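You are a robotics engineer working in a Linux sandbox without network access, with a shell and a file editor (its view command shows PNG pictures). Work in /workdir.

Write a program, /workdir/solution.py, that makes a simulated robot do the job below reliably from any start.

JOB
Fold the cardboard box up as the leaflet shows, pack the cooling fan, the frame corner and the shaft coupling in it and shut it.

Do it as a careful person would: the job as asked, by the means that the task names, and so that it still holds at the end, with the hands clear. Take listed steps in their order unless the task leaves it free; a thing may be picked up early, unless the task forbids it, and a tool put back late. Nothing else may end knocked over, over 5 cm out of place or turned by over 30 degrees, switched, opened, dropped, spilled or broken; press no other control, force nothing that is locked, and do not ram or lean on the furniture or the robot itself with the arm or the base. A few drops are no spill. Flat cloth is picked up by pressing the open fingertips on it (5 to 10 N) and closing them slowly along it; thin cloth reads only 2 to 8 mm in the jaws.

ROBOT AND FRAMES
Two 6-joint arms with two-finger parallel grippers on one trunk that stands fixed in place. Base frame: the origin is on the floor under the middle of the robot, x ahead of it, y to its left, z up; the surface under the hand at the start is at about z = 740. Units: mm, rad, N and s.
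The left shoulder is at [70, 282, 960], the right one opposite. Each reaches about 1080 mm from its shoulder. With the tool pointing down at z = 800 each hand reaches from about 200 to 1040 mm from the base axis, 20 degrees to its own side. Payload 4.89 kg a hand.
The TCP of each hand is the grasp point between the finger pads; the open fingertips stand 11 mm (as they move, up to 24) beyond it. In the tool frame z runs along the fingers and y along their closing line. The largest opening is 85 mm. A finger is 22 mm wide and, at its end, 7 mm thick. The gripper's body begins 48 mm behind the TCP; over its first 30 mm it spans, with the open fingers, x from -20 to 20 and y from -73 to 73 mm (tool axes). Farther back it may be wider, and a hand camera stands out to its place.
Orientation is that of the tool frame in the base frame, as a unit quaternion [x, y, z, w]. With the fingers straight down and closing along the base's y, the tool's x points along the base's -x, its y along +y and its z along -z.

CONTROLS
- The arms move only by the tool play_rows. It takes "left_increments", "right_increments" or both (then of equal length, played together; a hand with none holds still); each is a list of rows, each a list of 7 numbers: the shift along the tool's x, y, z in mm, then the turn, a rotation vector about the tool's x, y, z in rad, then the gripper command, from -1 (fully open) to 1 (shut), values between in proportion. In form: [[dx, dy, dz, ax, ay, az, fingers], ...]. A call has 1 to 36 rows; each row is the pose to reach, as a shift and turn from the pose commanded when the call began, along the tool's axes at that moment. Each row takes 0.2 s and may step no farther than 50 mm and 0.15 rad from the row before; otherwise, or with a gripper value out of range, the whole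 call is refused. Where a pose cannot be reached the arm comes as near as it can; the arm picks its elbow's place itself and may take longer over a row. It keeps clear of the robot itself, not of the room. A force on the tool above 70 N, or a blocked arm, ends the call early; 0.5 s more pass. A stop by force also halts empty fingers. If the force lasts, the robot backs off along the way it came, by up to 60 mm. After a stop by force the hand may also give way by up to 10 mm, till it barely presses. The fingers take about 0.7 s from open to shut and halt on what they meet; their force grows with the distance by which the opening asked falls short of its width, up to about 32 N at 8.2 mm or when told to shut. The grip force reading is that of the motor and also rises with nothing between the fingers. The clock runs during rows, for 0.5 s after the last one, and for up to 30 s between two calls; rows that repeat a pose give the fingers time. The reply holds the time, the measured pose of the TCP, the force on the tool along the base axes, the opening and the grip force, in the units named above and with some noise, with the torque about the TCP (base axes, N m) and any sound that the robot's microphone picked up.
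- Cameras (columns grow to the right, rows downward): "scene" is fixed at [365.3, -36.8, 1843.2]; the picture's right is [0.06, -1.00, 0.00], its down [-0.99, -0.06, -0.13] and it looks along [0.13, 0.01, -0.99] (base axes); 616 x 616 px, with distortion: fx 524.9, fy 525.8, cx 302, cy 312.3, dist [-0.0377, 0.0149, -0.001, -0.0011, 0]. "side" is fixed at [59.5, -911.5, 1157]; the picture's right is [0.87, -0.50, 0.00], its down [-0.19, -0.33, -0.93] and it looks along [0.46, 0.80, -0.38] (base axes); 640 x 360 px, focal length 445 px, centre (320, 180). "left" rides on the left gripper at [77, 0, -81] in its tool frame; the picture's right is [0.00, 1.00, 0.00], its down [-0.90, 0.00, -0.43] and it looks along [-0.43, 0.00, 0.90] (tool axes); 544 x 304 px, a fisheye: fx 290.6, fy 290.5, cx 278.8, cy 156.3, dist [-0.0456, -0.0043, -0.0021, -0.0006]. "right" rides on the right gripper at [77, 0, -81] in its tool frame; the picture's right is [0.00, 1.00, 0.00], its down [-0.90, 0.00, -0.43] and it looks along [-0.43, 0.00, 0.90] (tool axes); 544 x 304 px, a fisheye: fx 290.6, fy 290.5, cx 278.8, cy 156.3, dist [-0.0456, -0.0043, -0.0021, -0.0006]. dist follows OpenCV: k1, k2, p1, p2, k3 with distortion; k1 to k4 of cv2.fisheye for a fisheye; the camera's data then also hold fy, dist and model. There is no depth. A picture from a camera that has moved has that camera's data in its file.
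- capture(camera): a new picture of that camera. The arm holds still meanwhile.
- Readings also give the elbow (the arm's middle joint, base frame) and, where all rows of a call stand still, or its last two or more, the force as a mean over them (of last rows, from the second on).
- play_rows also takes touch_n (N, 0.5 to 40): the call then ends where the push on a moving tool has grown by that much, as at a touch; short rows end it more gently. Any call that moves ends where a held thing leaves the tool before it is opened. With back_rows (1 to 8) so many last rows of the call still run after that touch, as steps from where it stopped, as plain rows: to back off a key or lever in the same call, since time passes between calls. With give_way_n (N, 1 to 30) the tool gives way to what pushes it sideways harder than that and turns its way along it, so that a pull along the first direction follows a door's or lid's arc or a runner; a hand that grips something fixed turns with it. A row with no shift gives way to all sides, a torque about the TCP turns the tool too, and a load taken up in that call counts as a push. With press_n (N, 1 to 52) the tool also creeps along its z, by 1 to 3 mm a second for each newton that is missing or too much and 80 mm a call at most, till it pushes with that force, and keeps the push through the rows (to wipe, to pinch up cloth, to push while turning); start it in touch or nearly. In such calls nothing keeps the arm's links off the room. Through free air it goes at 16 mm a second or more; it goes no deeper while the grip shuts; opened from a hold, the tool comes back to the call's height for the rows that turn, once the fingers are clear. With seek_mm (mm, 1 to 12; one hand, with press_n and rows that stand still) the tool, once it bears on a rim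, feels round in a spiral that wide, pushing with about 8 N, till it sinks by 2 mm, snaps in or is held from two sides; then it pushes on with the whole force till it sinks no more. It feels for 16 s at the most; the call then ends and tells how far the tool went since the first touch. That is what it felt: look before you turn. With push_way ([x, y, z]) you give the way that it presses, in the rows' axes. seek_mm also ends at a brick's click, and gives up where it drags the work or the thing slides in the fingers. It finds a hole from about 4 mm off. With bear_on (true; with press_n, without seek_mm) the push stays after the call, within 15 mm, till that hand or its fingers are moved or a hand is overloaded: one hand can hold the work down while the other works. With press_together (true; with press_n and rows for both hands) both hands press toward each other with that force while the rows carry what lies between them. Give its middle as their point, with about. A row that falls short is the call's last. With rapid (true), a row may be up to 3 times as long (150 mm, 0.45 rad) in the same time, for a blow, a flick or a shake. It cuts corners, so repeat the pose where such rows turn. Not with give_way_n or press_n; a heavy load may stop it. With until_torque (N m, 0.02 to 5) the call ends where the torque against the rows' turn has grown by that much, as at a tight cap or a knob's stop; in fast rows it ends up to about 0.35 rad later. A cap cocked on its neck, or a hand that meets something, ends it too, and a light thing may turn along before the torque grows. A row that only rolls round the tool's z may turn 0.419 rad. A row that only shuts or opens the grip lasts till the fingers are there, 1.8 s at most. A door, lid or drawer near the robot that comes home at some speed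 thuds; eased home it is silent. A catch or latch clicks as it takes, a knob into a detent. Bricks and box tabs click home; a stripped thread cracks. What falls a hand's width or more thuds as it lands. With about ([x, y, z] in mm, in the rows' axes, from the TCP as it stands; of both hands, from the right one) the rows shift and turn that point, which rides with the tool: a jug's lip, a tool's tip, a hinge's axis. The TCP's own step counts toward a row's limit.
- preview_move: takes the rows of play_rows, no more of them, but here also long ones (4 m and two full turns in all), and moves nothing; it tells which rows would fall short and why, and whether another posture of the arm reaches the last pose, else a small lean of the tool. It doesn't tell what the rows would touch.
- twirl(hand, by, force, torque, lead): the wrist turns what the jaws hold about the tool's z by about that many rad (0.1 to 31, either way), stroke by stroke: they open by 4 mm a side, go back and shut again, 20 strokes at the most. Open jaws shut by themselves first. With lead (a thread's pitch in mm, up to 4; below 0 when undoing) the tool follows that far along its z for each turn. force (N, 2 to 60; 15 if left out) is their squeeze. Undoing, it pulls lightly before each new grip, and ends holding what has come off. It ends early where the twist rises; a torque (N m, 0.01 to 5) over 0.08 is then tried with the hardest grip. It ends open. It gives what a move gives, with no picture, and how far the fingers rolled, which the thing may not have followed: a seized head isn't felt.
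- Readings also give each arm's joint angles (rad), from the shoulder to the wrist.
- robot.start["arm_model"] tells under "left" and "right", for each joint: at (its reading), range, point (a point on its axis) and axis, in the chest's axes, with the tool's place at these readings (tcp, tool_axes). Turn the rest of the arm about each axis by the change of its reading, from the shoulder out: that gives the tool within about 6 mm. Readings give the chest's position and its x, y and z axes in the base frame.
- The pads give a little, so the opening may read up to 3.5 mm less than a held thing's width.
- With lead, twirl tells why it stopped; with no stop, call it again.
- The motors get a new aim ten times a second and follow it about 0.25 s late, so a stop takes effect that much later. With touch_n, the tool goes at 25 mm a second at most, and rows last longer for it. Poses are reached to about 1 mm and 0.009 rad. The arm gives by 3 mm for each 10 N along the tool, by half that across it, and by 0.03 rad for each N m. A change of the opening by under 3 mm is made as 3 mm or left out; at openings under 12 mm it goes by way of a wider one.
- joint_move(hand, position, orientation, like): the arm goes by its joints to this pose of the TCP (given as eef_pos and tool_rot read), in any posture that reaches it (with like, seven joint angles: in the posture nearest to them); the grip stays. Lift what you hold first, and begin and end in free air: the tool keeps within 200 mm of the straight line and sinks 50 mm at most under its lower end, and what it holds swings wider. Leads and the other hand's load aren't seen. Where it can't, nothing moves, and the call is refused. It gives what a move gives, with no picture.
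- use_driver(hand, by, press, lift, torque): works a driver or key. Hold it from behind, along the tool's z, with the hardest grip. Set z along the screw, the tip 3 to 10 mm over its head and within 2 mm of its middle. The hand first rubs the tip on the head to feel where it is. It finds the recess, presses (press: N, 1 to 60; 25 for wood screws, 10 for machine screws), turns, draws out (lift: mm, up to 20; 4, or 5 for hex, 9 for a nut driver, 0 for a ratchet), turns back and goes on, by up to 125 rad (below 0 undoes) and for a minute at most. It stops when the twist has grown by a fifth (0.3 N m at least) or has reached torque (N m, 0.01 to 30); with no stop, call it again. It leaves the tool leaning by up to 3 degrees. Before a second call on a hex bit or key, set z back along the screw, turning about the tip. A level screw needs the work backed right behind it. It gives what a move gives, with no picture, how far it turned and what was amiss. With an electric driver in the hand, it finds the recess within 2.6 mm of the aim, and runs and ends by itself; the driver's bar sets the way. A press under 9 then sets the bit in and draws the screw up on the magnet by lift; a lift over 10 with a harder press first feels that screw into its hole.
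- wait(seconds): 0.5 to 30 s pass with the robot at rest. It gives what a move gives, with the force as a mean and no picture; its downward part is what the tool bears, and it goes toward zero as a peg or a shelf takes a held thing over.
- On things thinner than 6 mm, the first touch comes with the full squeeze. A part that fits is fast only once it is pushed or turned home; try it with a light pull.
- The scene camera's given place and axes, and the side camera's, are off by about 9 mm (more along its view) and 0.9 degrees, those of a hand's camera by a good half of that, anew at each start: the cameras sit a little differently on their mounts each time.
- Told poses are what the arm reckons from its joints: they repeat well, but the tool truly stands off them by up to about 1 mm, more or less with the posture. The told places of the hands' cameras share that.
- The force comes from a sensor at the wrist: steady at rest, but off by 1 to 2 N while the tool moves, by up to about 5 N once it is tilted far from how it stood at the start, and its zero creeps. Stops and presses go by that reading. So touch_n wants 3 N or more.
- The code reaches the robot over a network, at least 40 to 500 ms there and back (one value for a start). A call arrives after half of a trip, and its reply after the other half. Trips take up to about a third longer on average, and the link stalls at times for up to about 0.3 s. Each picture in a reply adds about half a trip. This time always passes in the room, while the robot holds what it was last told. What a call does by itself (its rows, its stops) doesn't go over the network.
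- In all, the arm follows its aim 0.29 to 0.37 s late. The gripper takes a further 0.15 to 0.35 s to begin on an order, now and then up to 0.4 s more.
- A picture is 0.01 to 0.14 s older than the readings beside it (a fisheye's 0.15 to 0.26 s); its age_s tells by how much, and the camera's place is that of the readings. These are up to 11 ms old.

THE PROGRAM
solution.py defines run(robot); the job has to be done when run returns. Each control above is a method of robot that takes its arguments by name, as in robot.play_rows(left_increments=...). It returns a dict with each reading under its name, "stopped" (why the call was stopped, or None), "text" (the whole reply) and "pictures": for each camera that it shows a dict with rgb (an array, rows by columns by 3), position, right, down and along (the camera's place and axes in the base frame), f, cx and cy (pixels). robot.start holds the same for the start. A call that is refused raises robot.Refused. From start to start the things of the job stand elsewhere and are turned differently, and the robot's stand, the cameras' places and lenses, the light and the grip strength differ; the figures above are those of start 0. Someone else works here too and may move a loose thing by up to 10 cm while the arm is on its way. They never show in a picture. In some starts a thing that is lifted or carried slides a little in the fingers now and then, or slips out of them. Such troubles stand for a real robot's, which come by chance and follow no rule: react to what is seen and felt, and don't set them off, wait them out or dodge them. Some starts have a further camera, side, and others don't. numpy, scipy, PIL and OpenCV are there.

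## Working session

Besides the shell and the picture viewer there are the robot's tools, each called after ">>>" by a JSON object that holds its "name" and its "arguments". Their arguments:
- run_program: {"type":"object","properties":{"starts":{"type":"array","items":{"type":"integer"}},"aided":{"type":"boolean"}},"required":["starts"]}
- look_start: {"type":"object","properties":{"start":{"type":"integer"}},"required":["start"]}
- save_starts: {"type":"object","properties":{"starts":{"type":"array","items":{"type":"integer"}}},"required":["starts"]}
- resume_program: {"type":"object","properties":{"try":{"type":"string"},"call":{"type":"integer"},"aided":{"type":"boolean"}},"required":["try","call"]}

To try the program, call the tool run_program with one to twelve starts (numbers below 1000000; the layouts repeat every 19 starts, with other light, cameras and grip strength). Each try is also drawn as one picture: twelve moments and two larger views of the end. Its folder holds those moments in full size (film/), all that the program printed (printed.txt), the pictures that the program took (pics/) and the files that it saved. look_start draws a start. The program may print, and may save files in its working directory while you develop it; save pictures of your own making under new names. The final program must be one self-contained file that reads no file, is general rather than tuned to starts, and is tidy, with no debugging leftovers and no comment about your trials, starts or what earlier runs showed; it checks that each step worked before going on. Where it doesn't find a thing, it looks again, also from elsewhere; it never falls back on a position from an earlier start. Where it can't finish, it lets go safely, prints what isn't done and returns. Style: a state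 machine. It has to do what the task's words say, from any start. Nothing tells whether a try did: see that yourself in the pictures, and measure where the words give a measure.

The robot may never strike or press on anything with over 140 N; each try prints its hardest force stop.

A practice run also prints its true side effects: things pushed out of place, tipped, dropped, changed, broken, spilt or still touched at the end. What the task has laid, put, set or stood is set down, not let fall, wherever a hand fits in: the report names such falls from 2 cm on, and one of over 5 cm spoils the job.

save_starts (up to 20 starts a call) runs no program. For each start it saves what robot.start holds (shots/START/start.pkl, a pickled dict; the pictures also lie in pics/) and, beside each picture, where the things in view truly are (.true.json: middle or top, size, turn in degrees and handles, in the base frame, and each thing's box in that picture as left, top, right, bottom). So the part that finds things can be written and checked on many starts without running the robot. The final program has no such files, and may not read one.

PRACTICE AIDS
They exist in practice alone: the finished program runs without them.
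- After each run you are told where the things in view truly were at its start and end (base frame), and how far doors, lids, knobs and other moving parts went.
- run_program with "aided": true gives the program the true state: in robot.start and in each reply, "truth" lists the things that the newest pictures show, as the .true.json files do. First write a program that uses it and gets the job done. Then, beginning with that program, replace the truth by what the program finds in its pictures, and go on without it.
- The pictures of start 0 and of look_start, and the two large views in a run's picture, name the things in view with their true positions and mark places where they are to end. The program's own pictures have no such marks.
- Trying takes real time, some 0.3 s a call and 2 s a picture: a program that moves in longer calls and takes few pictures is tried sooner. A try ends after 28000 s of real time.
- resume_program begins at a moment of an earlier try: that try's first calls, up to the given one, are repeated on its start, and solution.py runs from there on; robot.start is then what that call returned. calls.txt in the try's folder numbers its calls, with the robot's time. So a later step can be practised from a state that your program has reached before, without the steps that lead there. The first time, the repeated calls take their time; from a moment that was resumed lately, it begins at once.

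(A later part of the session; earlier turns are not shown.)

```bash
cd /workdir && cat src/p1.py
```

```text
"""Folds a mailer box from its flat blank, packs three parts in it and shuts it.

Box frame: origin on the table under the middle of the box's floor, Y towards the front wall,
X towards the far side wall, z up.  Lengths are in mm, angles in degrees.
"""
import re
from collections import Counter, namedtuple
from enum import Enum, auto

import cv2
import numpy as np
from scipy.optimize import least_squares
from scipy.spatial.transform import Rotation

TABLE_Z = 740.0
HANDS = ("left", "right")
XX, YY, ZZ = np.eye(3)
SIDE = {"left": 1, "right": -1}
OTHER = {"left": "right", "right": "left"}


class Trouble(Exception):
    """A step did not work as it should."""


# ---------------------------------------------------------------------------------------------
# Geometry

def unit(v):
    return np.asarray(v, float) / np.linalg.norm(v)


def cs(deg):
    return np.cos(np.radians(deg)), np.sin(np.radians(deg))


def turn(axis, deg):
    return Rotation.from_rotvec(unit(axis) * np.radians(deg)).as_matrix()


def wrap(deg, period=360):
    return (deg + period / 2) % period - period / 2


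def placed(pose, points):
    """Points of the box frame in the base frame, for a box at pose = (x, y, turn)."""
    c, s = cs(pose[2])
    p = np.asarray(points, float)
    out = p.copy()
    out[..., 0] = pose[0] + c * p[..., 0] - s * p[..., 1]
    out[..., 1] = pose[1] + s * p[..., 0] + c * p[..., 1]
    if p.shape[-1] == 3:
        out[..., 2] += TABLE_Z
    return out


def rect(x0, x1, y0, y1):
    return np.array([(x0, y0), (x1, y0), (x1, y1), (x0, y1)], float)


def outline_points(polygon, spacing):
    """Evenly spread points on a polygon's edges, and the edges' directions there."""
    points, ways = [], []
    for a, b in zip(polygon, np.roll(polygon, -1, 0)):
        n = max(1, int(round(np.linalg.norm(b - a) / spacing)))
        points += [a + (b - a) * (k + 0.5) / n for k in range(n)]
        ways += [unit(b - a)] * n
    return np.array(points), np.array(ways)


CARD = 3.0
FLOOR_X, FLOOR_Y = 96.5, 81.5
WALL = 55.2
EAR_Y = 78.2
LID_X, LID = 92.0, 153.1
FLAP_Y = FLOOR_Y + WALL + LID


def make_panels():
    """name: (parent, outward way, the crease's distance along it, outline in the flat blank).

    Floor and back wall have the table for a parent: either may rise about the crease between them."""
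    panels = {
        "floor": (None, YY, -FLOOR_Y, rect(-FLOOR_X, FLOOR_X, -FLOOR_Y, FLOOR_Y)),
        "front": ("floor", YY, FLOOR_Y, rect(-97.5, 97.5, FLOOR_Y, 136.5)),
        "rim": ("front", YY, 136.5, rect(-93.3, 93.3, 136.5, 143.4)),
        "inner": ("rim", YY, 143.4, [(-93.3, 143.4), (93.3, 143.4), (91, 196.2), (71, 196.2),
                                     (68, 198.7), (38, 198.7), (35, 196.2), (-35, 196.2),
                                     (-38, 198.7), (-68, 198.7), (-71, 196.2), (-91, 196.2)]),
        "back": (None, -YY, FLOOR_Y, rect(-97, 97, -FLOOR_Y - WALL, -FLOOR_Y)),
        "lid": ("back", -YY, FLOOR_Y + WALL, rect(-LID_X, LID_X, -FLAP_Y, -FLOOR_Y - WALL)),
        "flap": ("lid", -YY, FLAP_Y, [(-87, -FLAP_Y), (87, -FLAP_Y), (75.5, -336), (-75.5, -336)]),
    }
    ear = np.array([(98, EAR_Y), (149.8, EAR_Y), (149.8, 118), (139.5, 138), (98, 138)])
    wing = np.array([(LID_X, -142), (108, -149.4), (121.5, -163.6), (138.8, -193), (138.8, -264.5),
                     (LID_X, -282.5)])
    for name, sx in (("far", 1), ("near", -1)):
        side = name + " side"
        panels[side] = ("floor", sx * XX, FLOOR_X, rect(FLOOR_X, 151.5, -EAR_Y, EAR_Y) * (sx, 1))
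        panels[name + " front ear"] = (side, YY, EAR_Y, ear * (sx, 1))
        panels[name + " back ear"] = (side, -YY, EAR_Y, ear * (sx, -1))
        panels[name + " wing"] = ("lid", sx * XX, LID_X, wing * (sx, 1))
    return {k: (*v[:3], np.c_[v[3], np.full(len(v[3]), CARD / 2)]) for k, v in panels.items()}


PANELS = make_panels()
EDGES = {name: outline_points(panel[3], 7) for name, panel in PANELS.items()}


def panel_frames(shape):
    """Turn and shift of each panel in the box frame; shape gives the creases' angles."""
    frames = {None: (np.eye(3), np.zeros(3))}
    for name, (parent, way, distance, _) in PANELS.items():
        R, t = frames[parent]
        if shape.get(name):
            hinge = way * distance + ZZ * CARD / 2
            fold = turn(np.cross(way, ZZ), shape[name])
            R, t = R @ fold, t + R @ (hinge - fold @ hinge)
        frames[name] = R, t
    return frames


def rocked(shape):
    """The same box rocked about its back crease: from its floor on to its lid, or back."""
    return {{"floor": "back", "back": "floor"}.get(name, name): angle for name, angle in shape.items()}


def panel_outlines(shape):
    """Points round each panel, in the box frame."""
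    frames = panel_frames(shape)
    return [EDGES[name][0] @ frames[name][0].T + frames[name][1] for name in PANELS]
```

```bash
cd /workdir && cat src/p3.py
```

```text
# ---------------------------------------------------------------------------------------------
# Moving the arms

# A waypoint in the box frame: the middle between the fingertips, the tool's axes, the opening and
# the least number of rows to get there.  What is left out stays as it is.
To = namedtuple("To", "tip axes width rows", defaults=(None, None, None, 1))
REST = To(rows=3)
DOWN = np.diag([-1.0, 1.0, -1.0])
CROSS = {"left": turn(ZZ, -90) @ DOWN, "right": turn(ZZ, 90) @ DOWN}


def lean(way, deg):
    """The turn that tilts a tool so that its body moves towards a level way."""
    return turn(np.cross(ZZ, way), deg)


def finger_length(width):
    """How far the fingertips stand beyond the TCP: they swing on links as they close."""
    link, spread = 57.4, 36.8
    return 11 + np.sqrt(link**2 - (spread - (85 - width) / 2) ** 2) - np.sqrt(link**2 - spread**2)


class Arms:
    """Plays fingertip paths that are given in a frame lying on the table."""

    def __init__(self, robot):
        self.robot, self.reading = robot, robot.start
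        self.frame = np.zeros(3)
        self.clicks = 0
        self.aims = {hand: (*self.measured(hand), float(np.clip(self.width(hand), 0, 85))) for hand in HANDS}
        chest, model = robot.start["chest position"], robot.start["arm_model"]
        self.bases = {hand: np.add(chest, model[hand]["point"][0])[:2] for hand in HANDS}

    def measured(self, hand):
        return (np.array(self.reading[hand + "_eef_pos"], float),
                Rotation.from_quat(self.reading[hand + "_tool_rot"]).as_matrix())

    def sync(self, hand):
        self.aims[hand] = (*self.measured(hand), self.aims[hand][2])

    def in_frame(self, position, axes, width):
        back = turn(ZZ, -self.frame[2])
        tip = position + axes[:, 2] * finger_length(width) - (*self.frame[:2], TABLE_Z)
        return To(back @ tip, back @ axes, width)

    def now(self, hand):
        return self.in_frame(*self.measured(hand), self.aims[hand][2])

    def width(self, hand):
        return self.reading[hand + "_width"]

    def force(self, hand):
        return turn(ZZ, -self.frame[2]) @ self.reading[hand + "_contact_force"]

    def poses(self, hand, path, step, angle_step=0.13):
        """The TCP's poses in the base frame, row by row."""
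        rows = []
        tip, axes, width, _ = self.in_frame(*self.aims[hand])
        for to in path:
            shift = np.zeros(3) if to.tip is None else np.subtract(to.tip, tip)
            swing = np.zeros(3) if to.axes is None else Rotation.from_matrix(axes.T @ to.axes).as_rotvec()
            opening = width if to.width is None else to.width
            n = int(max(to.rows, np.ceil(np.linalg.norm(shift) / step), np.ceil(np.linalg.norm(swing) / angle_step)))
            for k in np.arange(1, n + 1) / n:
                R = turn(ZZ, self.frame[2]) @ axes @ Rotation.from_rotvec(swing * k).as_matrix()
                reach = finger_length(width + (opening - width) * k)
                rows.append((placed(self.frame, tip + shift * k) - R[:, 2] * reach, R, opening))
            tip, axes, width = tip + shift, axes @ Rotation.from_rotvec(swing).as_matrix(), opening
        return rows

    def padded(self, paths, *steps):
        poses = {hand: self.poses(hand, path, *steps) for hand, path in paths.items()}
        n = max(map(len, poses.values()))
        return {hand: rows + rows[-1:] * (n - len(rows)) for hand, rows in poses.items()}, n

    def increments(self, poses, rows=slice(None)):
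        arguments = {}
        for hand in poses:
            start, axes, _ = self.aims[hand]
            arguments[hand + "_increments"] = [
                np.r_[axes.T @ (p - start), Rotation.from_matrix(axes.T @ R).as_rotvec(), 1 - w / 42.5].tolist()
                for p, R, w in poses[hand][rows]]
        return arguments

    def play(self, paths, step=33, exact=True, carrying=False, **options):
        """Plays {hand: path}.  Tells whether a touch ended it; any other stop is trouble."""
        poses, n = self.padded(paths, step)
        done = 0
        while done < n:
            self.reading = self.robot.play_rows(**self.increments(poses, slice(done, done + 36)), **options)
            text, stopped = self.reading["text"], self.reading["stopped"]
            self.clicks += sum(line.count("click") for line in text.splitlines() if line.startswith("heard"))
            row = re.search(r"stopped in row (\d+)", text)
            played = int(row[1]) if row else min(36, n - done)
            short = max(map(float, re.findall(r"short by ([\d.]+) mm", text)), default=None)
            for hand in poses:
                self.aims[hand] = poses[hand][done + played - 1]
                if stopped or short is not None or "press_n" in options:
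                    self.sync(hand)
            if exact and short is not None and short > 3:
                raise Trouble("a pose is out of reach")
            if stopped and "as much as was asked" in text:
                return True
            if stopped and (carrying or "held thing left" not in text):
                raise Trouble(stopped)
            done += max(played - 1, 1) if stopped else played
            if short is not None and done < n:
                raise Trouble("the way is out of reach")
        return False

    def move(self, hand, *path, **options):
        return self.play({hand: path}, **options)

    def travel(self, paths):
        """A quick move through free air, which ends at rest."""
        for hand in paths:
            self.sync(hand)
        self.play({hand: [*path, To(rows=2)] for hand, path in paths.items()}, step=42, exact=False)
        for hand in paths:
            self.sync(hand)

    def lower(self, hand, *path, **options):
        """A move that has to meet nothing."""
        if self.move(hand, *path, touch_n=5, **options):
            raise Trouble(f"something is in the way of the {hand} hand")

    def feel(self, hand, to, **options):
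        """Goes on gently till the hand touches; gives the pose there."""
        if not self.move(hand, to, touch_n=3.5, step=2, **options):
            raise Trouble(f"the {hand} hand felt nothing")
        return self.now(hand)

    def press(self, hand, force, path=(To(rows=6),), way=-ZZ, **options):
        self.sync(hand)
        push_way = (self.now(hand).axes.T @ way).tolist()
        self.move(hand, *path, press_n=force, push_way=push_way, **options)

    def grip(self, hand, low, high, what):
        self.move(hand, To(width=0), REST, To(rows=2))
        self.check_grip(hand, low, high, what)

    def check_grip(self, hand, low, high, what):
        if not low <= self.width(hand) <= high:
            raise Trouble(f"the {what} is not in the {hand} hand")

    def can_reach(self, frame, paths):
        """Asks the robot whether it could play these paths on a box lying at another place."""
        here, self.frame = self.frame, np.asarray(frame, float)
        arguments = self.increments(self.padded(paths, np.inf, np.inf)[0])
        self.frame = here
        try:
            return "fall short" not in self.robot.preview_move(**arguments)["text"]
        except self.robot.Refused:
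            return False


# ---------------------------------------------------------------------------------------------
# How each crease is worked

class Hold(namedtuple("Hold", "hand y tilt force")):
    """Shut fingertips pinning the card to the table, leaning away from the other hand."""

    def at(self, height):
        """So high above the spot; a spot on the lid rises in an arc about the back wall's crease."""
        y = self.y
        if y < -FLOOR_Y:
            y = -FLOOR_Y - np.sqrt(max((y + FLOOR_Y) ** 2 - height**2, 0))
        return To(np.array([0, y, height]), lean(YY * SIDE[self.hand], self.tilt) @ DOWN, 0)


class Fold:
    """A flat panel that one finger's pad first lifts by its edge, and then bends past its aim."""

    WIDTH = 30

    def __init__(self, name, hand, axes, offset, lift, radius, bend, dwell, rest, strokes=1):
        _, self.way, self.crease, outline = PANELS[name]
        self.length = (outline @ self.way).max() - self.crease
        self.name, self.hand, self.axes, self.offset = name, hand, axes, offset
        self.lift, self.radius, self.bend, self.dwell, self.rest = lift, radius, bend, dwell, rest
        self.strokes = strokes

    def pad(self, out, up, tilt=0, rows=1):
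        """The outer finger's tip so far out from the crease and up from the table."""
        R = lean(self.way, tilt)
        tip = self.way * (self.crease + out) + self.offset + ZZ * up - R @ self.way * self.WIDTH / 2
        return To(tip, R @ self.axes, self.WIDTH, rows)

    def pad_of(self, pose):
        across = pose.axes[:, 1]
        tip = pose.tip + across * np.sign(across @ self.way) * self.WIDTH / 2
        return tip @ self.way - self.crease, tip[2]

    def pushing(self, angle):
        """The pad behind the panel as that stands at an angle."""
        (c, s), length = cs(angle), self.length
        if angle > 90:
            return self.pad(self.radius * c + 1.5 * s, 1.5 + self.radius * s - 1.5 * c)
        inward = np.interp(angle, [30, 60, 90], [3, 6, 0])
        under = np.interp(angle, [30, 60, 90], [7, 11, length - self.radius])
        return self.pad((length - inward) * c + 1.5 * s, 1.5 + length * s - under,
                        np.interp(angle, [30, 90], [20, 0]))

    def key_poses(self):
        return [self.pad(self.length + 8, 100, 8), self.pad(self.length + 9, 2, 20),
                self.pushing(40), self.pushing(90), self.pushing(self.bend)]

    def probe(self):
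        return (self.way * (self.crease + self.length + 10) + self.offset)[:2]


def ear_pose(sx, sy, angle, width=0, height=41):
    """Fingers astride the ear at the corner (sx, sy), as that stands at an angle."""
    c, s = cs(angle)
    return To((sx * (FLOOR_X - 45 * s), sy * (EAR_Y + 45 * c), height), turn(ZZ, sx * sy * (angle - 90)) @ DOWN, width)


def ear_key_poses(sy):
    return [ear_pose(1, sy, -30, 45), ear_pose(1, sy, 70), ear_pose(1, sy, 158), ear_pose(1, sy, 90),
            ear_pose(-1, sy, 90), ear_pose(-1, sy, -30, 45), ear_pose(-1, sy, 70), ear_pose(-1, sy, 158)]


def peg_pose(y, z, tilt, width, rows=1):
    """Open fingers over the front wall, given by the tip of the inner one."""
    R = lean(YY, tilt)
    return To(np.array([0, y, z]) + R @ YY * width / 2, R @ DOWN, width, rows)


def on_lid(back, lid, along, inward):
    """(Y, z) of a point that is so far along the lid and off its inner face."""
    (cb, sb), (c, s) = cs(back), cs(back + lid)
    return (-FLOOR_Y - WALL * cb - along * c + inward * s, 1.5 + WALL * sb + along * s + inward * c)


def tipped(to, angle):
    """Where a hand that holds a wall goes as the floor is tipped up about its back edge."""
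    R, hinge = turn(XX, angle), np.array([0, -FLOOR_Y, CARD / 2])
    return To(hinge + R @ (to.tip - hinge), R @ to.axes)


def push_pose(back, lid, gap=0, along=60):
    """Shut fingertips of the right hand behind the lid."""
    tilt = np.interp(back + lid, [37, 65, 105, 180], [75, 60, 50, 25])
    y, z = on_lid(back, lid, along, -1.5 - gap - 7 * abs(cs(tilt + back + lid - 90)[0]))
    return To((0, y, z), lean(-YY, tilt) @ DOWN, 0)


def cup_pose(lid, gap=0, rows=1):
    """The right hand with one fingertip behind the back wall and the other on the lid."""
    upper, lower = np.array(on_lid(90, lid, 55, -1.5 - gap)), np.array([-83.0 - gap, 38])
    dy, dz = upper - lower
    return To((0, *(upper + lower) / 2), lean(-YY, np.degrees(np.arctan2(dz, dy))) @ DOWN, np.hypot(dy, dz), rows)


def front_pose(y, z, rows=1):
    """The left hand's open fingers, side by side, with their inner edges at (Y, z)."""
    c, s = cs(28)
    return To((0, y + 11 * c, z - 11 * s), lean(YY, 28) @ CROSS["left"], 60, rows)


def flap_pose(lid, flap, rows=1):
    """The left hand's fingers behind the lid's flap."""
    c, s = cs(flap)
    return front_pose(*on_lid(90, lid, LID + 20 * c + 1.5 * s, 20 * s - 1.5 * c), rows)


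FAR_SIDE = Fold("far side", "right", CROSS["right"], -20 * YY, 32, 44, 174, 6, (75, 110), 2)
NEAR_SIDE = Fold("near side", "left", CROSS["left"], 20 * YY, 32, 44, 174, 6, (75, 110), 2)
INNER_WALL = Fold("inner", "left", DOWN, 0 * XX, 42, 44, 90, 0, None)
FAR_WING = Fold("far wing", "right", CROSS["right"], -232 * YY, 36, 38, 176, 10, (88, 112))
NEAR_WING = Fold("near wing", "right", CROSS["right"], -232 * YY, 36, 38, 176, 10, (88, 112))
FLAP = Fold("flap", "right", DOWN, 35 * XX, 35, 37, 105, 2, (40, 80))


class State(Enum):
    SURVEY = auto()
    FAR_SIDE = auto()
    NEAR_SIDE = auto()
    BACK_EARS = auto()
    FRONT_EARS = auto()
    FRONT_WALL = auto()
    INNER_WALL = auto()
    BACK_WALL = auto()
    FAR_WING = auto()
    FLAP = auto()
    NEAR_WING = auto()
    STAND = auto()
    PACK = auto()
    SHUT = auto()
    DONE = auto()


# What a step needs of the box's place (bare zones, table under probes, poses within reach), how
# the box is held meanwhile, and the creases' angles after it.
Task = namedtuple("Task", "hold zones probes poses result")


def fold_task(fold, hold, zone, result):
    return Task(hold, [zone], [fold.probe()], {fold.hand: fold.key_poses()}, result)


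TABS = 2
SPRUNG = {"front": 50, "rim": 55, "inner": 55}
AJAR = {"back": 49, "lid": 43, "flap": 56}
ON_LID = Hold("left", -170, 20, 45)
FRONT_TASK = Task(Hold("right", -45, 35, 40), [rect(-35, 35, 130, 250)], [INNER_WALL.probe()],
                  {"left": [INNER_WALL.pad(64, 2, 20), peg_pose(120, 85, 20, 60), peg_pose(52, 18, 0, 32)]},
                  {"front": 47, "rim": 27, "inner": 6})
FAR_GRIP = To(np.array([98, 0, 37]), CROSS["right"])
FRONT_GRIP = To(np.array([0, EAR_Y, 35]), DOWN)
TIPPING_GRIP = To(np.array([FLOOR_X, 25, 35]), lean(YY, 30) @ CROSS["right"])
TIPPING_POSES = {"left": [To(np.array([30, 370, 235]), DOWN)], "right": [tipped(TIPPING_GRIP, a) for a in (0, 30, 60, 90)]}
LID_ZONES = [rect(-100, 138, -300, -140), rect(-75, 75, -420, -300), rect(-60, 60, 80, 125)]
SHUT_POSES = {"left": [front_pose(83.5, 48)] * 3 + [front_pose(125, 185), flap_pose(44, 55), flap_pose(77, 122)],
              "right": [To((0, -340, 160), lean(-YY, 60) @ DOWN, 0), push_pose(37, 0, 25, 100),
                        push_pose(90, 15), cup_pose(42), cup_pose(58), cup_pose(77)]}
TASKS = {
    State.FAR_SIDE: fold_task(FAR_SIDE, Hold("left", 50, 35, 45), rect(140, 210, -75, 35),
                              {"far side": 88, "far front ear": -38, "far back ear": -38}),
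    State.NEAR_SIDE: fold_task(NEAR_SIDE, Hold("right", -50, 35, 45), rect(-205, -140, -10, 50),
                               {"near side": 88, "near front ear": -38, "near back ear": -38}),
    State.BACK_EARS: Task(Hold("left", 50, 35, 20), [rect(-145, 145, -150, -60)], [],
                          {"right": ear_key_poses(-1)}, {"far back ear": 86, "near back ear": 86}),
    State.FRONT_EARS: Task(Hold("right", -45, 35, 20), [rect(-145, 145, 60, 150)], [],
                           {"left": ear_key_poses(1)}, {"far front ear": 86, "near front ear": 86}),
    State.FRONT_WALL: FRONT_TASK,
    State.INNER_WALL: FRONT_TASK._replace(result={"front": 90, "rim": 90, "inner": 90, "far side": 89, "near side": 89,
                                                  "far front ear": 90, "near front ear": 90}),
    State.BACK_WALL: Task(None, [rect(100, 140, 0, 70)], [], TIPPING_POSES, {"back": 33}),
    State.FAR_WING: fold_task(FAR_WING, ON_LID, rect(130, 198, -285, -180), {"far wing": 97}),
    State.FLAP: fold_task(FLAP, ON_LID, rect(10, 60, -390, -330), {"flap": 55}),
    State.NEAR_WING: fold_task(NEAR_WING, ON_LID, rect(-195, -130, -260, -205), {"near wing": 97}),
    State.SHUT: Task(None, LID_ZONES, [], SHUT_POSES, {"back": 88, "lid": 91, "flap": 89}),
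}


def key_poses(task):
    return {**task.poses, **({task.hold.hand: [task.hold.at(110), task.hold.at(5)]} if task.hold else {})}
```

```bash
cd /workdir && sed -n 1,330p src/p4.py
```

```text
# ---------------------------------------------------------------------------------------------
# Where to lay the box for a step

class Planner:
    """Finds places for the box that leave room for the fingers and keep the wrists in reach."""

    WRIST, WANTED = 260, 8

    def __init__(self, arms, site):
        self.arms, self.site = arms, site

    def body_margin(self, shape, poses):
        outline = np.vstack(panel_outlines({**shape, "floor": 0, "back": 0}))[::2, :2]
        middle = np.array([(-60.0, 60), (-60, -60), (-50, -250)])
        return np.minimum(self.site.least(self.site.room, poses, outline) - 5,
                          self.site.least(self.site.footing, poses, middle))

    def work_margin(self, task, poses):
        site = self.site
        margins = [site.least(site.room, poses, outline_points(zone, 12)[0]) for zone in task.zones]
        margins += [site.least(site.footing, poses, probe[None]) - 12 for probe in task.probes]
        for hand, path in key_poses(task).items():
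            for to in path:
                wrist = (to.tip - to.axes[:, 2] * self.WRIST)[:2]
                at = placed(np.transpose(poses), np.tile(wrist, (len(poses), 1)))
                own, other = (np.linalg.norm(at - self.arms.bases[name], axis=1) for name in (hand, OTHER[hand]))
                margins += [at[:, 0] - 170, own - 270, 925 - own, other - 240]
        return np.min(margins, 0)

    def will_do(self, state, pose, margin):
        task = TASKS[state]
        return self.work_margin(task, [pose])[0] >= margin and self.arms.can_reach(pose, key_poses(task))

    def best_place(self, state, shape, pose, margin):
        """The place that suits this step and as many of the next ones as may be, or None."""
        turns = (-20, -10, 0, 10, 20) if shape else (pose[2],)
        grid = np.meshgrid(np.arange(320, 700, 10), pose[1] + np.arange(-200, 301, 10), turns)
        poses = np.stack(grid, -1).reshape(-1, 3)
        score = -0.1 * np.linalg.norm(poses[:, :2] - pose[:2], axis=1) - 3 * abs(poses[:, 2]) * bool(shape)
        later, least = dict(shape), None
        for step, task in TASKS.items():
            if step.value < state.value:
                continue
            room = np.minimum(self.body_margin(later, poses), self.work_margin(task, poses))
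            later.update(task.result)
            if least is None:
                least, suits = room, room >= self.WANTED
                score += 200 * np.minimum(room, self.WANTED + margin)
            elif shape:
                suits &= room >= self.WANTED
                least = np.where(suits, np.minimum(least, room), least)
                score += 100 * suits
        score += 2 * np.minimum(least, 25)
        lowest = min(0, self.body_margin(shape, [pose])[0] - 3)
        refused = []
        for k in np.argsort(-score)[:1500]:
            if any(np.abs(poses[k] - other).max() < 15 for other in refused):
                continue
            if self.body_margin(shape, np.linspace(pose, poses[k], 16)[1:]).min() < lowest:
                continue
            if self.arms.can_reach(poses[k], key_poses(TASKS[state])):
                return poses[k]
            refused.append(poses[k])
            if len(refused) >= 12:
                break
        return None


# ---------------------------------------------------------------------------------------------
# The job

class Job:
    """The state machine.  Each state does one step, checks it and names the next state."""

    ATTEMPTS, VIEW_HEIGHT, CARRY_HEIGHT = 5, 235, 80

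    def __init__(self, robot):
        self.robot, self.arms = robot, Arms(robot)
        self.cameras = {name: Camera(name) for name in ("scene", *HANDS)}
        self.site = Site()
        self.planner = Planner(self.arms, self.site)
        self.state, self.failures = State.SURVEY, Counter()
        self.pose, self.shape, self.left_limit = None, {}, np.inf
        self.held, self.carried = None, None
        self.hints, self.packed = {}, []
        self.steps = {
            State.SURVEY: self.survey,
            State.FAR_SIDE: lambda: self.fold_panel(FAR_SIDE),
            State.NEAR_SIDE: lambda: self.fold_panel(NEAR_SIDE),
            State.BACK_EARS: lambda: self.fold_ears("right", "back"),
            State.FRONT_EARS: lambda: self.fold_ears("left", "front"),
            State.FRONT_WALL: self.raise_front_wall,
            State.INNER_WALL: self.lock_inner_wall,
            State.BACK_WALL: self.fold_back_wall,
            State.FAR_WING: lambda: self.fold_panel(FAR_WING),
            State.FLAP: lambda: self.fold_panel(FLAP),
            State.NEAR_WING: lambda: self.fold_panel(NEAR_WING),
            State.STAND: self.stand_box,
            State.PACK: self.pack_part,
            State.SHUT: self.shut_lid,
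        }

    def run(self):
        while self.state is not State.DONE:
            try:
                self.state = self.steps[self.state]()
            except (Trouble, self.robot.Refused) as trouble:
                print(f"{self.state.name}: {trouble}")
                self.failures[self.state, len(self.packed)] += 1
                self.recover()
                if self.setbacks() >= self.ATTEMPTS:
                    left = [step.name for step in self.steps if step.value >= self.state.value]
                    print("Not done:", ", ".join(left))
                    return
        print("The box is folded, packed and shut.")

    def next_state(self):
        return State(self.state.value + 1)

    def setbacks(self):
        return self.failures[self.state, len(self.packed)]

    def recover(self):
        """Lets go of everything, draws both hands back and finds the box again."""
        for action in (self.put_down, self.withdraw, self.release, self.look):
            try:
                if self.pose is not None:
                    action()
            except (Trouble, self.robot.Refused) as trouble:
                print(f"While letting go: {trouble}")

    def free_hands(self):
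        busy = self.held.hand if self.held else "left" if self.carried else None
        return [hand for hand in HANDS if hand != busy]

    def withdraw(self):
        paths = {}
        for hand in self.free_hands():
            self.arms.sync(hand)
            tip, axes, width, _ = self.arms.now(hand)
            opening = min(85, self.arms.width(hand) + 16) if width == 0 and self.arms.width(hand) > 1.5 else width
            behind_lid = self.state is State.SHUT and hand == "right" and tip[2] < 150
            back = np.array([0, -330, 130]) if behind_lid else tip - axes[:, 2] * 20 + ZZ * 30
            paths[hand] = [To(width=opening), REST, To(back, rows=4), To((*back[:2], max(back[2], 130 + 110 * behind_lid)))]
        self.arms.play(paths, exact=False)

    # -- Looking ------------------------------------------------------------------------------

    def capture(self, name):
        return View(self.cameras[name], self.robot.capture(camera=name)["pictures"][name])

    def set_pose(self, pose):
        self.pose = self.arms.frame = np.array(pose, float)

    def view_pose(self, hand, roll=0):
        """From where a hand's camera sees its half of the box."""
        on_lid_half = self.state.value >= State.BACK_WALL.value
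        y = {"left": (120, 90), "right": (-190, -255)}[hand][on_lid_half]
        axes = turn(ZZ, roll) @ DOWN
        tip = np.array([0, y, self.VIEW_HEIGHT + 45 * (self.shape.get("lid", 0) > 15)]) + axes[:, 0] * 40
        tip += turn(ZZ, -self.pose[2]) @ XX * max(0, 375 - placed(self.pose, tip)[0])
        return To(tip, axes, 85)

    def headroom(self):
        return max(110, 25 + np.vstack(panel_outlines(self.shape))[:, 2].max())

    def rise(self, hand):
        """Straight up from where a hand is, to above the box."""
        tip = self.arms.now(hand).tip
        return To((*tip[:2], max(tip[2], self.headroom())))

    def go_to_views(self, hands):
        paths = {}
        for hand in hands:
            here, there = self.arms.now(hand), self.view_pose(hand)
            if np.linalg.norm(here.tip - there.tip) > 25 or np.trace(here.axes.T @ there.axes) < 2.9:
                paths[hand] = [self.rise(hand), there]
        if paths:
            self.arms.travel(paths)

    def go_over_table(self, hand, spot, height):
        """Takes an empty hand to a spot of the base frame."""
        arms = self.arms
        arms.frame = np.zeros(3)
        try:
            arms.travel({hand: [self.rise(hand), To((spot[0], min(spot[1], self.left_limit), height), DOWN, 85)]})
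        finally:
            arms.frame = self.pose

    def likely_shapes(self):
        """The shape the box is expected in, and those it may have taken by itself."""
        if self.state is State.SHUT and self.shape.get("lid"):
            return [self.shape, {**self.shape, **AJAR}]
        if State.BACK_WALL.value < self.state.value < State.PACK.value and not self.held:
            return [self.shape, rocked(self.shape)]
        return [self.shape]

    def look(self, **creases):
        """Finds the box with the free hands' cameras.  The creases named are measured, each
        within the angles given."""
        for attempt in range(4):
            hands = self.free_hands()
            self.go_to_views(hands)
            views = [self.capture(hand) for hand in hands]
            shape, fit = self.shape, self.fit_box(views, self.shape, self.pose, creases)
            for other in self.likely_shapes():
                if fit.quality < 0.75:
                    rival = self.fit_box(views, other, search_box(views, other, self.pose, 140, 30), creases)
                    if rival.quality > fit.quality:
                        shape, fit = other, rival
            if fit.quality >= 0.5:
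                far = np.linalg.norm(fit.pose[:2] - self.pose[:2]) > 45
                self.set_pose(fit.pose)
                self.shape = {**shape, **{name: fit.shape[name] for name in creases}}
                if not far:
                    return
            elif self.held:
                self.release()
            elif attempt:
                self.set_pose(search_box([self.capture("scene")], self.shape, self.pose, 200, 30))
        raise Trouble("the box can't be made out")

    @staticmethod
    def fit_box(views, shape, pose, creases):
        shape = dict(shape)
        for name, (low, high) in creases.items():
            shape[name] = scan_crease(views, shape, pose, name, range(low, high + 1, 5))
        return BoxFit(views, shape, pose)

    def survey(self):
        """Finds the flat blank, calibrates the hands' cameras on it and maps the table."""
        arms = self.arms
        self.pose, arms.frame = None, np.zeros(3)
        back = 90 * bool(self.setbacks())
        tips = {hand: arms.now(hand).tip for hand in HANDS}
        arms.travel({hand: [To((*tip[:2], max(tip[2], 300)), width=85), To((max(tip[0] - back, 380), tip[1], 310))]
                     for hand, tip in tips.items()})
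        scene = self.capture("scene")
        self.set_pose(search_box([scene], {}, np.array([480, -100, 0.0]), 400, 180))
        if abs(self.pose[2]) > 70:
            self.pose = None
            raise Trouble("no blank is seen lying with its front to the left")
        views = []
        for roll in (55, -55, 0):
            poses = {hand: self.view_pose(hand, roll * SIDE[hand]) for hand in HANDS}
            arms.travel({hand: [to._replace(tip=to.tip + ZZ * 60 * (not views)), to] for hand, to in poses.items()})
            views += [self.capture(hand) for hand in HANDS]
        cameras = [self.cameras[hand] for hand in HANDS]
        for camera in cameras:
            camera.fix = np.zeros(6)
        fit = BoxFit(views, {}, search_box(views[-2:], {}, self.pose, 140, 15), cameras, (14, 8, 4, 3))
        if min(fit.qualities) < 0.7:
            raise Trouble("the views of the blank disagree")
        self.set_pose(fit.pose)
        for view in views:
            view.camera.tint = view.white
            self.site.add(view)
        self.left_limit = self.pose[1] + 500
        self.site.add_blank(self.pose)
        self.site.update()
        self.note_hints([scene, *views[::2]], placed(self.pose, (80, 330)), 330)
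        return self.next_state()

    # -- Holding and shifting the box -----------------------------------------------------------

    def release(self):
        if self.held:
            hold, self.held = self.held, None
            self.arms.sync(hold.hand)
            tip = self.arms.now(hold.hand).tip
            path = [To(tip + hold.at(tip[2] + rise).tip - hold.at(tip[2]).tip, rows=2) for rise in (12, 26, 40, 55, 70, 115)]
            self.arms.travel({hold.hand: path})

    def prepare(self):
        """Lays the box where the state's step can be done, pins it there and looks once more."""
        task, arms = TASKS[self.state], self.arms
        self.make_room()
        hold = task.hold
        if hold is None:
            self.release()
            self.look()
        elif not self.held or self.held[:3] != hold[:3]:
            self.release()
            self.go_to_views([OTHER[hold.hand]])
            arms.travel({hold.hand: [self.rise(hold.hand), hold.at(self.headroom() + 10), hold.at(90), hold.at(72)]})
            self.held = hold
            if "back" in self.shape:
                self.shape = rocked(self.shape)
            arms.lower(hold.hand, hold.at(55), hold.at(35), hold.at(16))
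            if not -1 < arms.feel(hold.hand, hold.at(-6)).tip[2] < 12:
                raise Trouble("the holding hand is not on the card")
            arms.press(hold.hand, hold.force, bear_on=True)
            self.look()
            if not self.held or np.linalg.norm(arms.now(hold.hand).tip[:2] - (0, hold.y)) > 14:
                raise Trouble("the box has been moved")
        elif self.held != hold:
            arms.press(hold.hand, hold.force, bear_on=True)
            self.held = hold
            self.look()
        return task

    def make_room(self):
        margin = 6 * self.setbacks()
        turned = self.shape and abs(self.pose[2]) > 22
        if not turned and self.planner.will_do(self.state, self.pose, margin):
            return
        self.release()
        for _ in range(3):
            self.look()
            place = self.planner.best_place(self.state, self.shape, self.pose, margin)
            if place is None:
                raise Trouble("there is no room for this step")
            if np.abs(place - self.pose).max() < 4:
                return
            (self.carry_box if self.shape else self.drag_blank)(place)
            self.look()
            if np.abs(place - self.pose).max() < 4 or self.planner.will_do(self.state, self.pose, 0):
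                return

    def slide_path(self, to, place):
        """The path of a hand that keeps a pose on the box while that slides to a place."""
        back = turn(ZZ, -self.pose[2])
        return [To(back @ (placed(pose, to.tip) - (*self.pose[:2], TABLE_Z)), turn(ZZ, pose[2] - self.pose[2]) @ to.axes)
                for pose in np.linspace(self.pose, place, 13)[1:]]

    def drag_blank(self, place):
        """Slides the flat blank under the open fingertips, which creep a little on the card."""
        arms = self.arms
        arms.travel({"right": [To((0, -45, 110), DOWN, 85), To((0, -45, 45))]})
        arms.lower("right", To((0, -45, 12)))
```

```bash
cd /workdir && sed -n 331,680p src/p4.py
```

```text
        arms.feel("right", To((0, -45, -6)))
        arms.press("right", 15)
        arms.press("right", 15, self.slide_path(arms.now("right"), place + 0.15 * (place - self.pose)))
        self.set_pose(place)

    def grip_wall(self, hand, to, thickness):
        arms = self.arms
        above = to.tip + ZZ * (self.headroom() + 10 - to.tip[2])
        arms.travel({hand: [self.rise(hand), To(above, to.axes, 40), To(to.tip + ZZ * 33)]})
        arms.lower(hand, to)
        arms.grip(hand, thickness - 2.5, thickness + 4, "wall")

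    def let_go_of_wall(self, hand):
        self.arms.move(hand, To(width=35), REST, To((*self.arms.now(hand).tip[:2], 110)))

    def carry_box(self, place):
        """Takes the box by a wall, lowers it on to its floor if need be and slides it to a place."""
        arms = self.arms
        locked = self.state.value > State.INNER_WALL.value
        hand, grip, thickness = ("left", FRONT_GRIP, 10) if locked else ("right", FAR_GRIP, 4)
        other, tilt = OTHER[hand], self.shape.get("floor", 0)
        y = max(place[1] * SIDE[other], self.pose[1] * SIDE[other]) + (400 if locked else 300)
        self.go_over_table(other, (450, y * SIDE[other]), self.VIEW_HEIGHT)
        self.grip_wall(hand, tipped(grip, tilt), thickness)
        if tilt:
            arms.move(hand, *[tipped(grip, angle) for angle in np.linspace(tilt, 0, 9)[1:]], exact=False)
            self.shape = rocked(self.shape)
        arms.move(hand, *self.slide_path(grip, place), REST, exact=False)
        self.set_pose(place)
        self.let_go_of_wall(hand)

    # -- Folding --------------------------------------------------------------------------------

    def get_under(self, fold, lifted, force=16, radius=None):
        """Brings the pad under a panel's edge.  A panel that lies flat is first lifted by the
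        friction of the pad pressed against that edge, so that its crease keeps a gap open."""
        arms, hand, length = self.arms, fold.hand, fold.length
        arms.travel({hand: [fold.pad(length + 7, 110, 8), fold.pad(length + 7, 48, 8)]})
        arms.lower(hand, fold.pad(length + 7, 8, 8))
        table = fold.pad_of(arms.feel(hand, fold.pad(length + 7, -7, 8)))[1]
        if not lifted:
            arms.press(hand, force, [fold.pad(length + 4, table, 8), REST], way=-fold.way)
            out, up = fold.pad_of(arms.now(hand))
            if abs(out + 0.17 * force - length) > 6 or arms.force(hand) @ fold.way < 0.4 * force:
                raise Trouble(f"the edge of the {fold.name} panel is not felt")
            give = 0.33 * force
            r = (radius or length) - give
            arms.move(hand, *[fold.pad(out - r + r * cs(a)[0], up + r * cs(a)[1], 8)
                              for a in np.linspace(0, fold.lift, 7)[1:]])
            out, up = fold.pad_of(arms.now(hand))
            arms.move(hand, fold.pad(out + give + 6, up, 8), fold.pad(length + 8, 0.6 * up, 14))
        arms.move(hand, fold.pad(length + 8, table + 6, 20), fold.pad(length + 8, table + 2.5, 20), REST,
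                  fold.pad(length - 3, table + 2, 20, rows=2))

    def fold_panel(self, fold):
        task = self.prepare()
        self.get_under(fold, self.shape.get(fold.name, 0) > 12)
        up = [fold.pushing(a) for a in (15, 22, 30, 40, 50, 60, 70, 80, 90)]
        over = [fold.pushing(a) for a in np.linspace(90, fold.bend, 7)[1:]]
        back = [fold.pushing(a) for a in np.linspace(fold.bend, 90, 5)[1:]]
        again = [*back[:2], *over[3:], To(rows=fold.dwell)] * (fold.strokes - 1)
        self.arms.move(fold.hand, *up, REST, *over, To(rows=fold.dwell), *again, *back,
                       fold.pad(15, fold.radius + 2), fold.pad(15, 90))
        before, self.shape = self.shape, {**self.shape, **task.result}
        try:
            self.look(**{fold.name: (0, 120)})
        except Trouble:
            self.shape = before
            raise
        angle = self.shape[fold.name]
        if not fold.rest[0] <= angle <= fold.rest[1]:
            self.shape = before if angle < 12 else {**(self.shape if angle > 60 else before), fold.name: angle}
            raise Trouble(f"the {fold.name} panel stands at {angle:.0f} degrees")
        return self.next_state()

    def fold_ears(self, hand, end):
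        """Takes each ear by its faces and bends it well past square, as it springs back."""
        arms, sy = self.arms, SIDE[hand]
        self.prepare()
        for side, sx in (("far", 1), ("near", -1)):
            name = f"{side} {end} ear"
            if self.shape[name] > 75:
                continue
            start = max(self.shape[name], -30)
            arms.travel({hand: [ear_pose(sx, sy, start, 45, 100), ear_pose(sx, sy, start, 45, 68)]})
            arms.lower(hand, ear_pose(sx, sy, start, 45))
            arms.grip(hand, 1.2, 7, name)
            arms.move(hand, *[ear_pose(sx, sy, a) for a in np.linspace(start, 158, 26)[1:]], To(rows=5))
            arms.check_grip(hand, 1.2, 7, name)
            self.shape[name] = TASKS[self.state].result[name]
            arms.move(hand, *[ear_pose(sx, sy, a) for a in np.linspace(158, 90, 11)[1:]],
                      To(width=25), REST, ear_pose(sx, sy, 90, 25, 95)._replace(rows=2))
        self.look()
        return self.next_state()

    def raise_front_wall(self):
        """Lifts the front wall by the inner wall that hangs on it, and leads that over the ears."""
        task = self.prepare()
        self.get_under(INNER_WALL, False, force=13, radius=64)

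        def at(y, z, tilt=0):
            return INNER_WALL.pad(y - INNER_WALL.crease, z, tilt)

        self.arms.move("left", at(194, 11, 20), at(191, 22, 20), at(184, 35, 20), REST, at(170, 50, 20),
                       at(151, 69, 14), at(130, 85, 7), at(107, 95), at(82, 98), REST,
                       at(62, 94), at(48, 82), at(42, 68), To(rows=5),
                       at(48, 82), at(62, 94), at(82, 102), at(105, 108), at(120, 125), To((0, 110, 170)))
        self.shape.update(task.result)
        self.look(front=(0, 90))
        if self.shape["front"] < 25:
            self.shape.update(front=0, rim=0, inner=0)
            raise Trouble("the front wall has not come up")
        return self.next_state()

    def roll_inner_wall(self):
        """The inner finger rolls the inner wall over the ears and down to the floor, while the
        outer one backs the front wall, never past upright."""
        arms, hand = self.arms, "left"
        if self.shape["inner"] < 30:
            over = [peg_pose(150, 140, 20, 60), peg_pose(148, 82, 20, 60, 3), peg_pose(120, 85, 20, 60),
                    peg_pose(92, 85, 20, 60), peg_pose(68, 78, 20, 60), REST, peg_pose(58, 72, 20, 60),
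                    peg_pose(53, 64, 20, 60)]
        else:
            over = [peg_pose(100, 150, 35, 70), peg_pose(90, 78, 35, 70, 3), peg_pose(29, 84, 35, 70, 6), REST]
        arms.travel({hand: over[:1]})
        self.shape.update(SPRUNG)
        arms.move(hand, *over[1:], peg_pose(51, 56, 14, 36, 4), REST, peg_pose(52, 40, 5, 34, 3),
                  peg_pose(52, 18, 0, 34, 4), peg_pose(52, 12, 0, 34, 2), REST)
        arms.move(hand, *[peg_pose(y, 12, 0, width, 3) for y, width in ((57, 29), (62, 24), (67, 19), (71, 13))],
                  peg_pose(74, 12, 0, 13, 3), peg_pose(74, 12, 0, 24, 2), REST)

    def lock_inner_wall(self):
        """Sweeps the inner wall's tabs along the floor to their slots and drags them down into
        these, where they are heard to click.  Then presses the rim square."""
        arms, hand = self.arms, "left"
        task = self.prepare()
        if arms.clicks < TABS:
            self.roll_inner_wall()
            for force in (17, 20, 23):
                for push, height, rows in ((force, 14, 8), (14, 2, 10)):
                    arms.press(hand, push, [To((*arms.now(hand).tip[:2], height), rows=rows), REST], way=YY)
                if arms.clicks >= TABS:
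                    break
            arms.move(hand, peg_pose(68, 6, 0, 24, 3), REST, To((0, EAR_Y, 100)))
        if arms.clicks < TABS:
            self.check_front_wall()
        for x, force in ((0, 26), (53, 33), (-53, 33)):
            arms.travel({hand: [To((x, 77, 95), DOWN, 0), To((x, 77, 72))]})
            arms.feel(hand, To((x, 77, 50)))
            arms.press(hand, force, [To(rows=10)])
            arms.move(hand, To((x, 77, 90), rows=3))
            if arms.clicks >= TABS:
                self.check_front_wall()
                return self.next_state()
        raise Trouble("the tabs have not gone home")

    def check_front_wall(self):
        self.shape.update(TASKS[State.INNER_WALL].result)
        self.look(front=(35, 90))
        if self.shape["front"] < 78:
            self.arms.clicks = 0
            self.shape.update(SPRUNG)
            raise Trouble("the inner wall has sprung out again")

    def fold_back_wall(self):
        """Tips the box on to its back wall, which the table folds square, and stands it up again."""
        arms, hand = self.arms, "right"
        task = self.prepare()
        self.go_over_table("left", (450, self.pose[1] + 380), self.VIEW_HEIGHT)
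        self.grip_wall(hand, TIPPING_GRIP, 4)
        arc = [tipped(TIPPING_GRIP, angle) for angle in np.linspace(0, 90, 21)]
        arms.move(hand, *arc[1:], To(rows=15), *arc[-2::-1], REST)
        self.shape.update(task.result)
        self.let_go_of_wall(hand)
        arms.travel({hand: [To((60, -20, self.VIEW_HEIGHT), DOWN), self.view_pose(hand)]})
        self.look(back=(0, 90))
        if self.shape["back"] < 20:
            raise Trouble("the back wall has not come up")
        return self.next_state()

    def stand_box(self):
        """Puts the box, which has been lying on its lid, back on its floor."""
        self.release()
        self.look()
        if "floor" in self.shape:
            self.carry_box(self.pose)
            self.look()
        if "floor" in self.shape:
            raise Trouble("the box does not stand on its floor")
        return self.next_state()

    # -- Packing --------------------------------------------------------------------------------

    def sight(self, view, part, centre, reach):
        hidden = cv2.dilate(view.box_mask(self.shape, self.pose), disc(3))
        return PartFinder(view, hidden, centre, reach).find(part)

    def note_hints(self, views, centre, reach):
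        """Remembers where the parts are best seen; each is looked for again before it is taken."""
        for part in PARTS:
            best = max((self.sight(view, part, centre, reach) for view in views), key=lambda s: s.score)
            if best.score > 0.22 and part not in self.packed:
                self.hints[part] = best.at

    def view_table(self, at, height):
        """A picture of a spot of the table (base frame) by the left hand's camera."""
        self.go_over_table("left", (max(at[0] - 0.3 * height, 340), at[1]), height)
        return self.capture("left")

    def find_part(self, part):
        for attempt in range(6):
            if attempt in (2, 4) or part not in self.hints:
                self.hints.pop(part, None)
                views = [self.view_table(placed(self.pose, (0, 160 + 50 * attempt)), 270), self.capture("scene")]
                self.note_hints(views, placed(self.pose, (30, 200)), 360)
            if part in self.hints:
                hint = self.hints[part]
                seen = self.sight(self.view_table(hint, 155 + 70 * (attempt % 2)), part, hint, 170)
                if seen.score > 0.3:
                    self.hints[part] = seen.at
                    if np.linalg.norm(seen.at - hint) > 30 or attempt % 2:
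                        seen = self.sight(self.view_table(seen.at, 155), part, seen.at, 45)
                    if seen.score > 0.42:
                        self.hints[part] = seen.at
                        return seen
        raise Trouble(f"the {part.name} is not found")

    def grip_turn(self, part, seen):
        """The roll at which the open fingers stand farthest from the other things."""
        others = [at for other, at in self.hints.items() if other is not part and other not in self.packed]
        rolls = np.arange(-60, 61, 15) if part is COUPLING else wrap(seen.turn + np.array([0, 90]), 180)

        def worth(roll):
            fingers = placed((*seen.at, roll), [(0, 45), (0, -45)])
            gaps = [np.linalg.norm(fingers - at, axis=1).min() for at in others]
            return min([70, *gaps]) - 0.15 * abs(roll)

        return max(rolls, key=worth)

    def pick(self, part):
        arms, hand = self.arms, "left"
        seen = self.find_part(part)
        arms.frame = np.r_[seen.at, self.grip_turn(part, seen)]
        try:
            opening = part.size + 26
            arms.travel({hand: [To((0, 0, 110), DOWN, opening), To((0, 0, 56))]})
            arms.lower(hand, To((0, 0, 16)))
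            ground = arms.feel(hand, To((0, 0, -7))).tip[2]
            level = ground + part.level
            arms.move(hand, To((0, 0, level + 2.5)), To((0, 0, level + 1), width=part.size + 8), REST)
            arms.move(hand, To((0, 0, level), width=0), REST, REST)
            arms.check_grip(hand, *part.held, part.name)
            self.carried = part
            arms.move(hand, To((0, 0, 30), rows=3), To((0, 0, self.CARRY_HEIGHT)), carrying=True)
            arms.check_grip(hand, *part.held, part.name)
        finally:
            arms.frame = self.pose

    def set_down(self, at):
        """Lowers the carried part at a spot of the box frame till it stands, and lets go."""
        arms, hand = self.arms, "left"
        level = self.carried.level
        if not arms.move(hand, To((*at, 15 + level)), touch_n=5, carrying=True):
            arms.feel(hand, To((*at, -12)), carrying=True)
        tip = arms.now(hand).tip
        if tip[2] > 18 + level:
            arms.move(hand, To((*at, self.CARRY_HEIGHT)), carrying=True)
            raise Trouble(f"something is in the way of the {self.carried.name}")
        opening = arms.width(hand) + 14
        rise = finger_length(0) - finger_length(opening)
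        arms.move(hand, To(tip + ZZ * (0.5 + rise), width=opening), REST, REST)
        self.carried = None
        arms.move(hand, To((*at, 50), rows=3), To((*at, 110)))

    def put_down(self):
        """Sets a part that is still in the hand back where it was taken from."""
        part, arms = self.carried, self.arms
        if part and arms.width("left") > 2:
            arms.frame = np.r_[self.hints[part], 0]
            try:
                tip = arms.now("left").tip
                arms.travel({"left": [To((*tip[:2], self.CARRY_HEIGHT)), To((0, 0, self.CARRY_HEIGHT))]})
                self.set_down((0, 0))
            finally:
                arms.frame = self.pose
        self.carried = None

    def pack_part(self):
        arms, hand = self.arms, "left"
        part = next(part for part in PARTS if part not in self.packed)
        self.pick(part)
        for _ in range(3):
            arms.move(hand, To((*part.slot, self.CARRY_HEIGHT), DOWN), REST, carrying=True, step=25)
            self.look()
            if np.linalg.norm(arms.now(hand).tip[:2] - part.slot) < 4:
                break
        arms.check_grip(hand, *part.held, part.name)
        self.set_down(part.slot)
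        self.view_table(self.pose, 170)
        self.packed.append(part)
        return self.state if len(self.packed) < len(PARTS) else self.next_state()

    # -- Shutting -------------------------------------------------------------------------------

    def shut_lid(self):
        """The right hand brings the lid over while the left one first backs the box and then
        steers the flap in behind the front wall."""
        arms = self.arms
        task = self.prepare()
        back, lid, flap = self.shape["back"] - 3, self.shape.get("lid", 0), self.shape["flap"]
        arms.travel({"left": [front_pose(110, 110), front_pose(95, 70)],
                     "right": [To((0, -335, 240), lean(-YY, 30) @ DOWN, 0), To((0, -345, 160), lean(-YY, 60) @ DOWN),
                               To((0, -305, 90), lean(-YY, 75) @ DOWN)]})
        arms.play({"left": [front_pose(90, 48, 2), front_pose(83.5, 48, 2)],
                   "right": [push_pose(back, lid, 25, 100), push_pose(back, lid, 12), REST]})
        arms.move("right", *[push_pose(back + k * (90 - back), max(lid, 15 * k)) for k in (0.15, 0.4, 0.7, 1)],
                  push_pose(90, max(lid, 28)), push_pose(90, max(lid, 40)), REST,
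                  cup_pose(42, rows=4), REST, cup_pose(50), cup_pose(58), REST)
        self.shape.update(AJAR)
        arms.move("left", front_pose(115, 55), front_pose(125, 185), flap_pose(44, flap),
                  *[flap_pose(a, flap, 2) for a in (49, 54, 58)], REST)
        for stretch in ([(59, 65), (60, 78), (61, 90)], [(62, 100), (63, 110), (65, 118)],
                        [(69, 123), (73, 124), (77, 122)]):
            arms.play({"left": [flap_pose(a, f, 2) for a, f in stretch] + [REST],
                       "right": [cup_pose(a, rows=2) for a, _ in stretch] + [REST]})
        arms.play({"left": [To(rows=2), front_pose(78, 72, 6), front_pose(95, 80), REST],
                   "right": [cup_pose(83, rows=3), cup_pose(86, rows=5), REST]})
        arms.move("right", cup_pose(91, rows=2), REST)
        if arms.force("right")[2] > 12:
            raise Trouble("the lid is jammed")
        arms.move("right", cup_pose(91, 15, 3), REST)
        self.shape.update(task.result)
        self.look(lid=(30, 90))
        if self.shape["lid"] + self.shape["back"] < 172:
            raise Trouble("the lid is not shut")
        return self.next_state()


def run(robot):
    Job(robot).run()
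```

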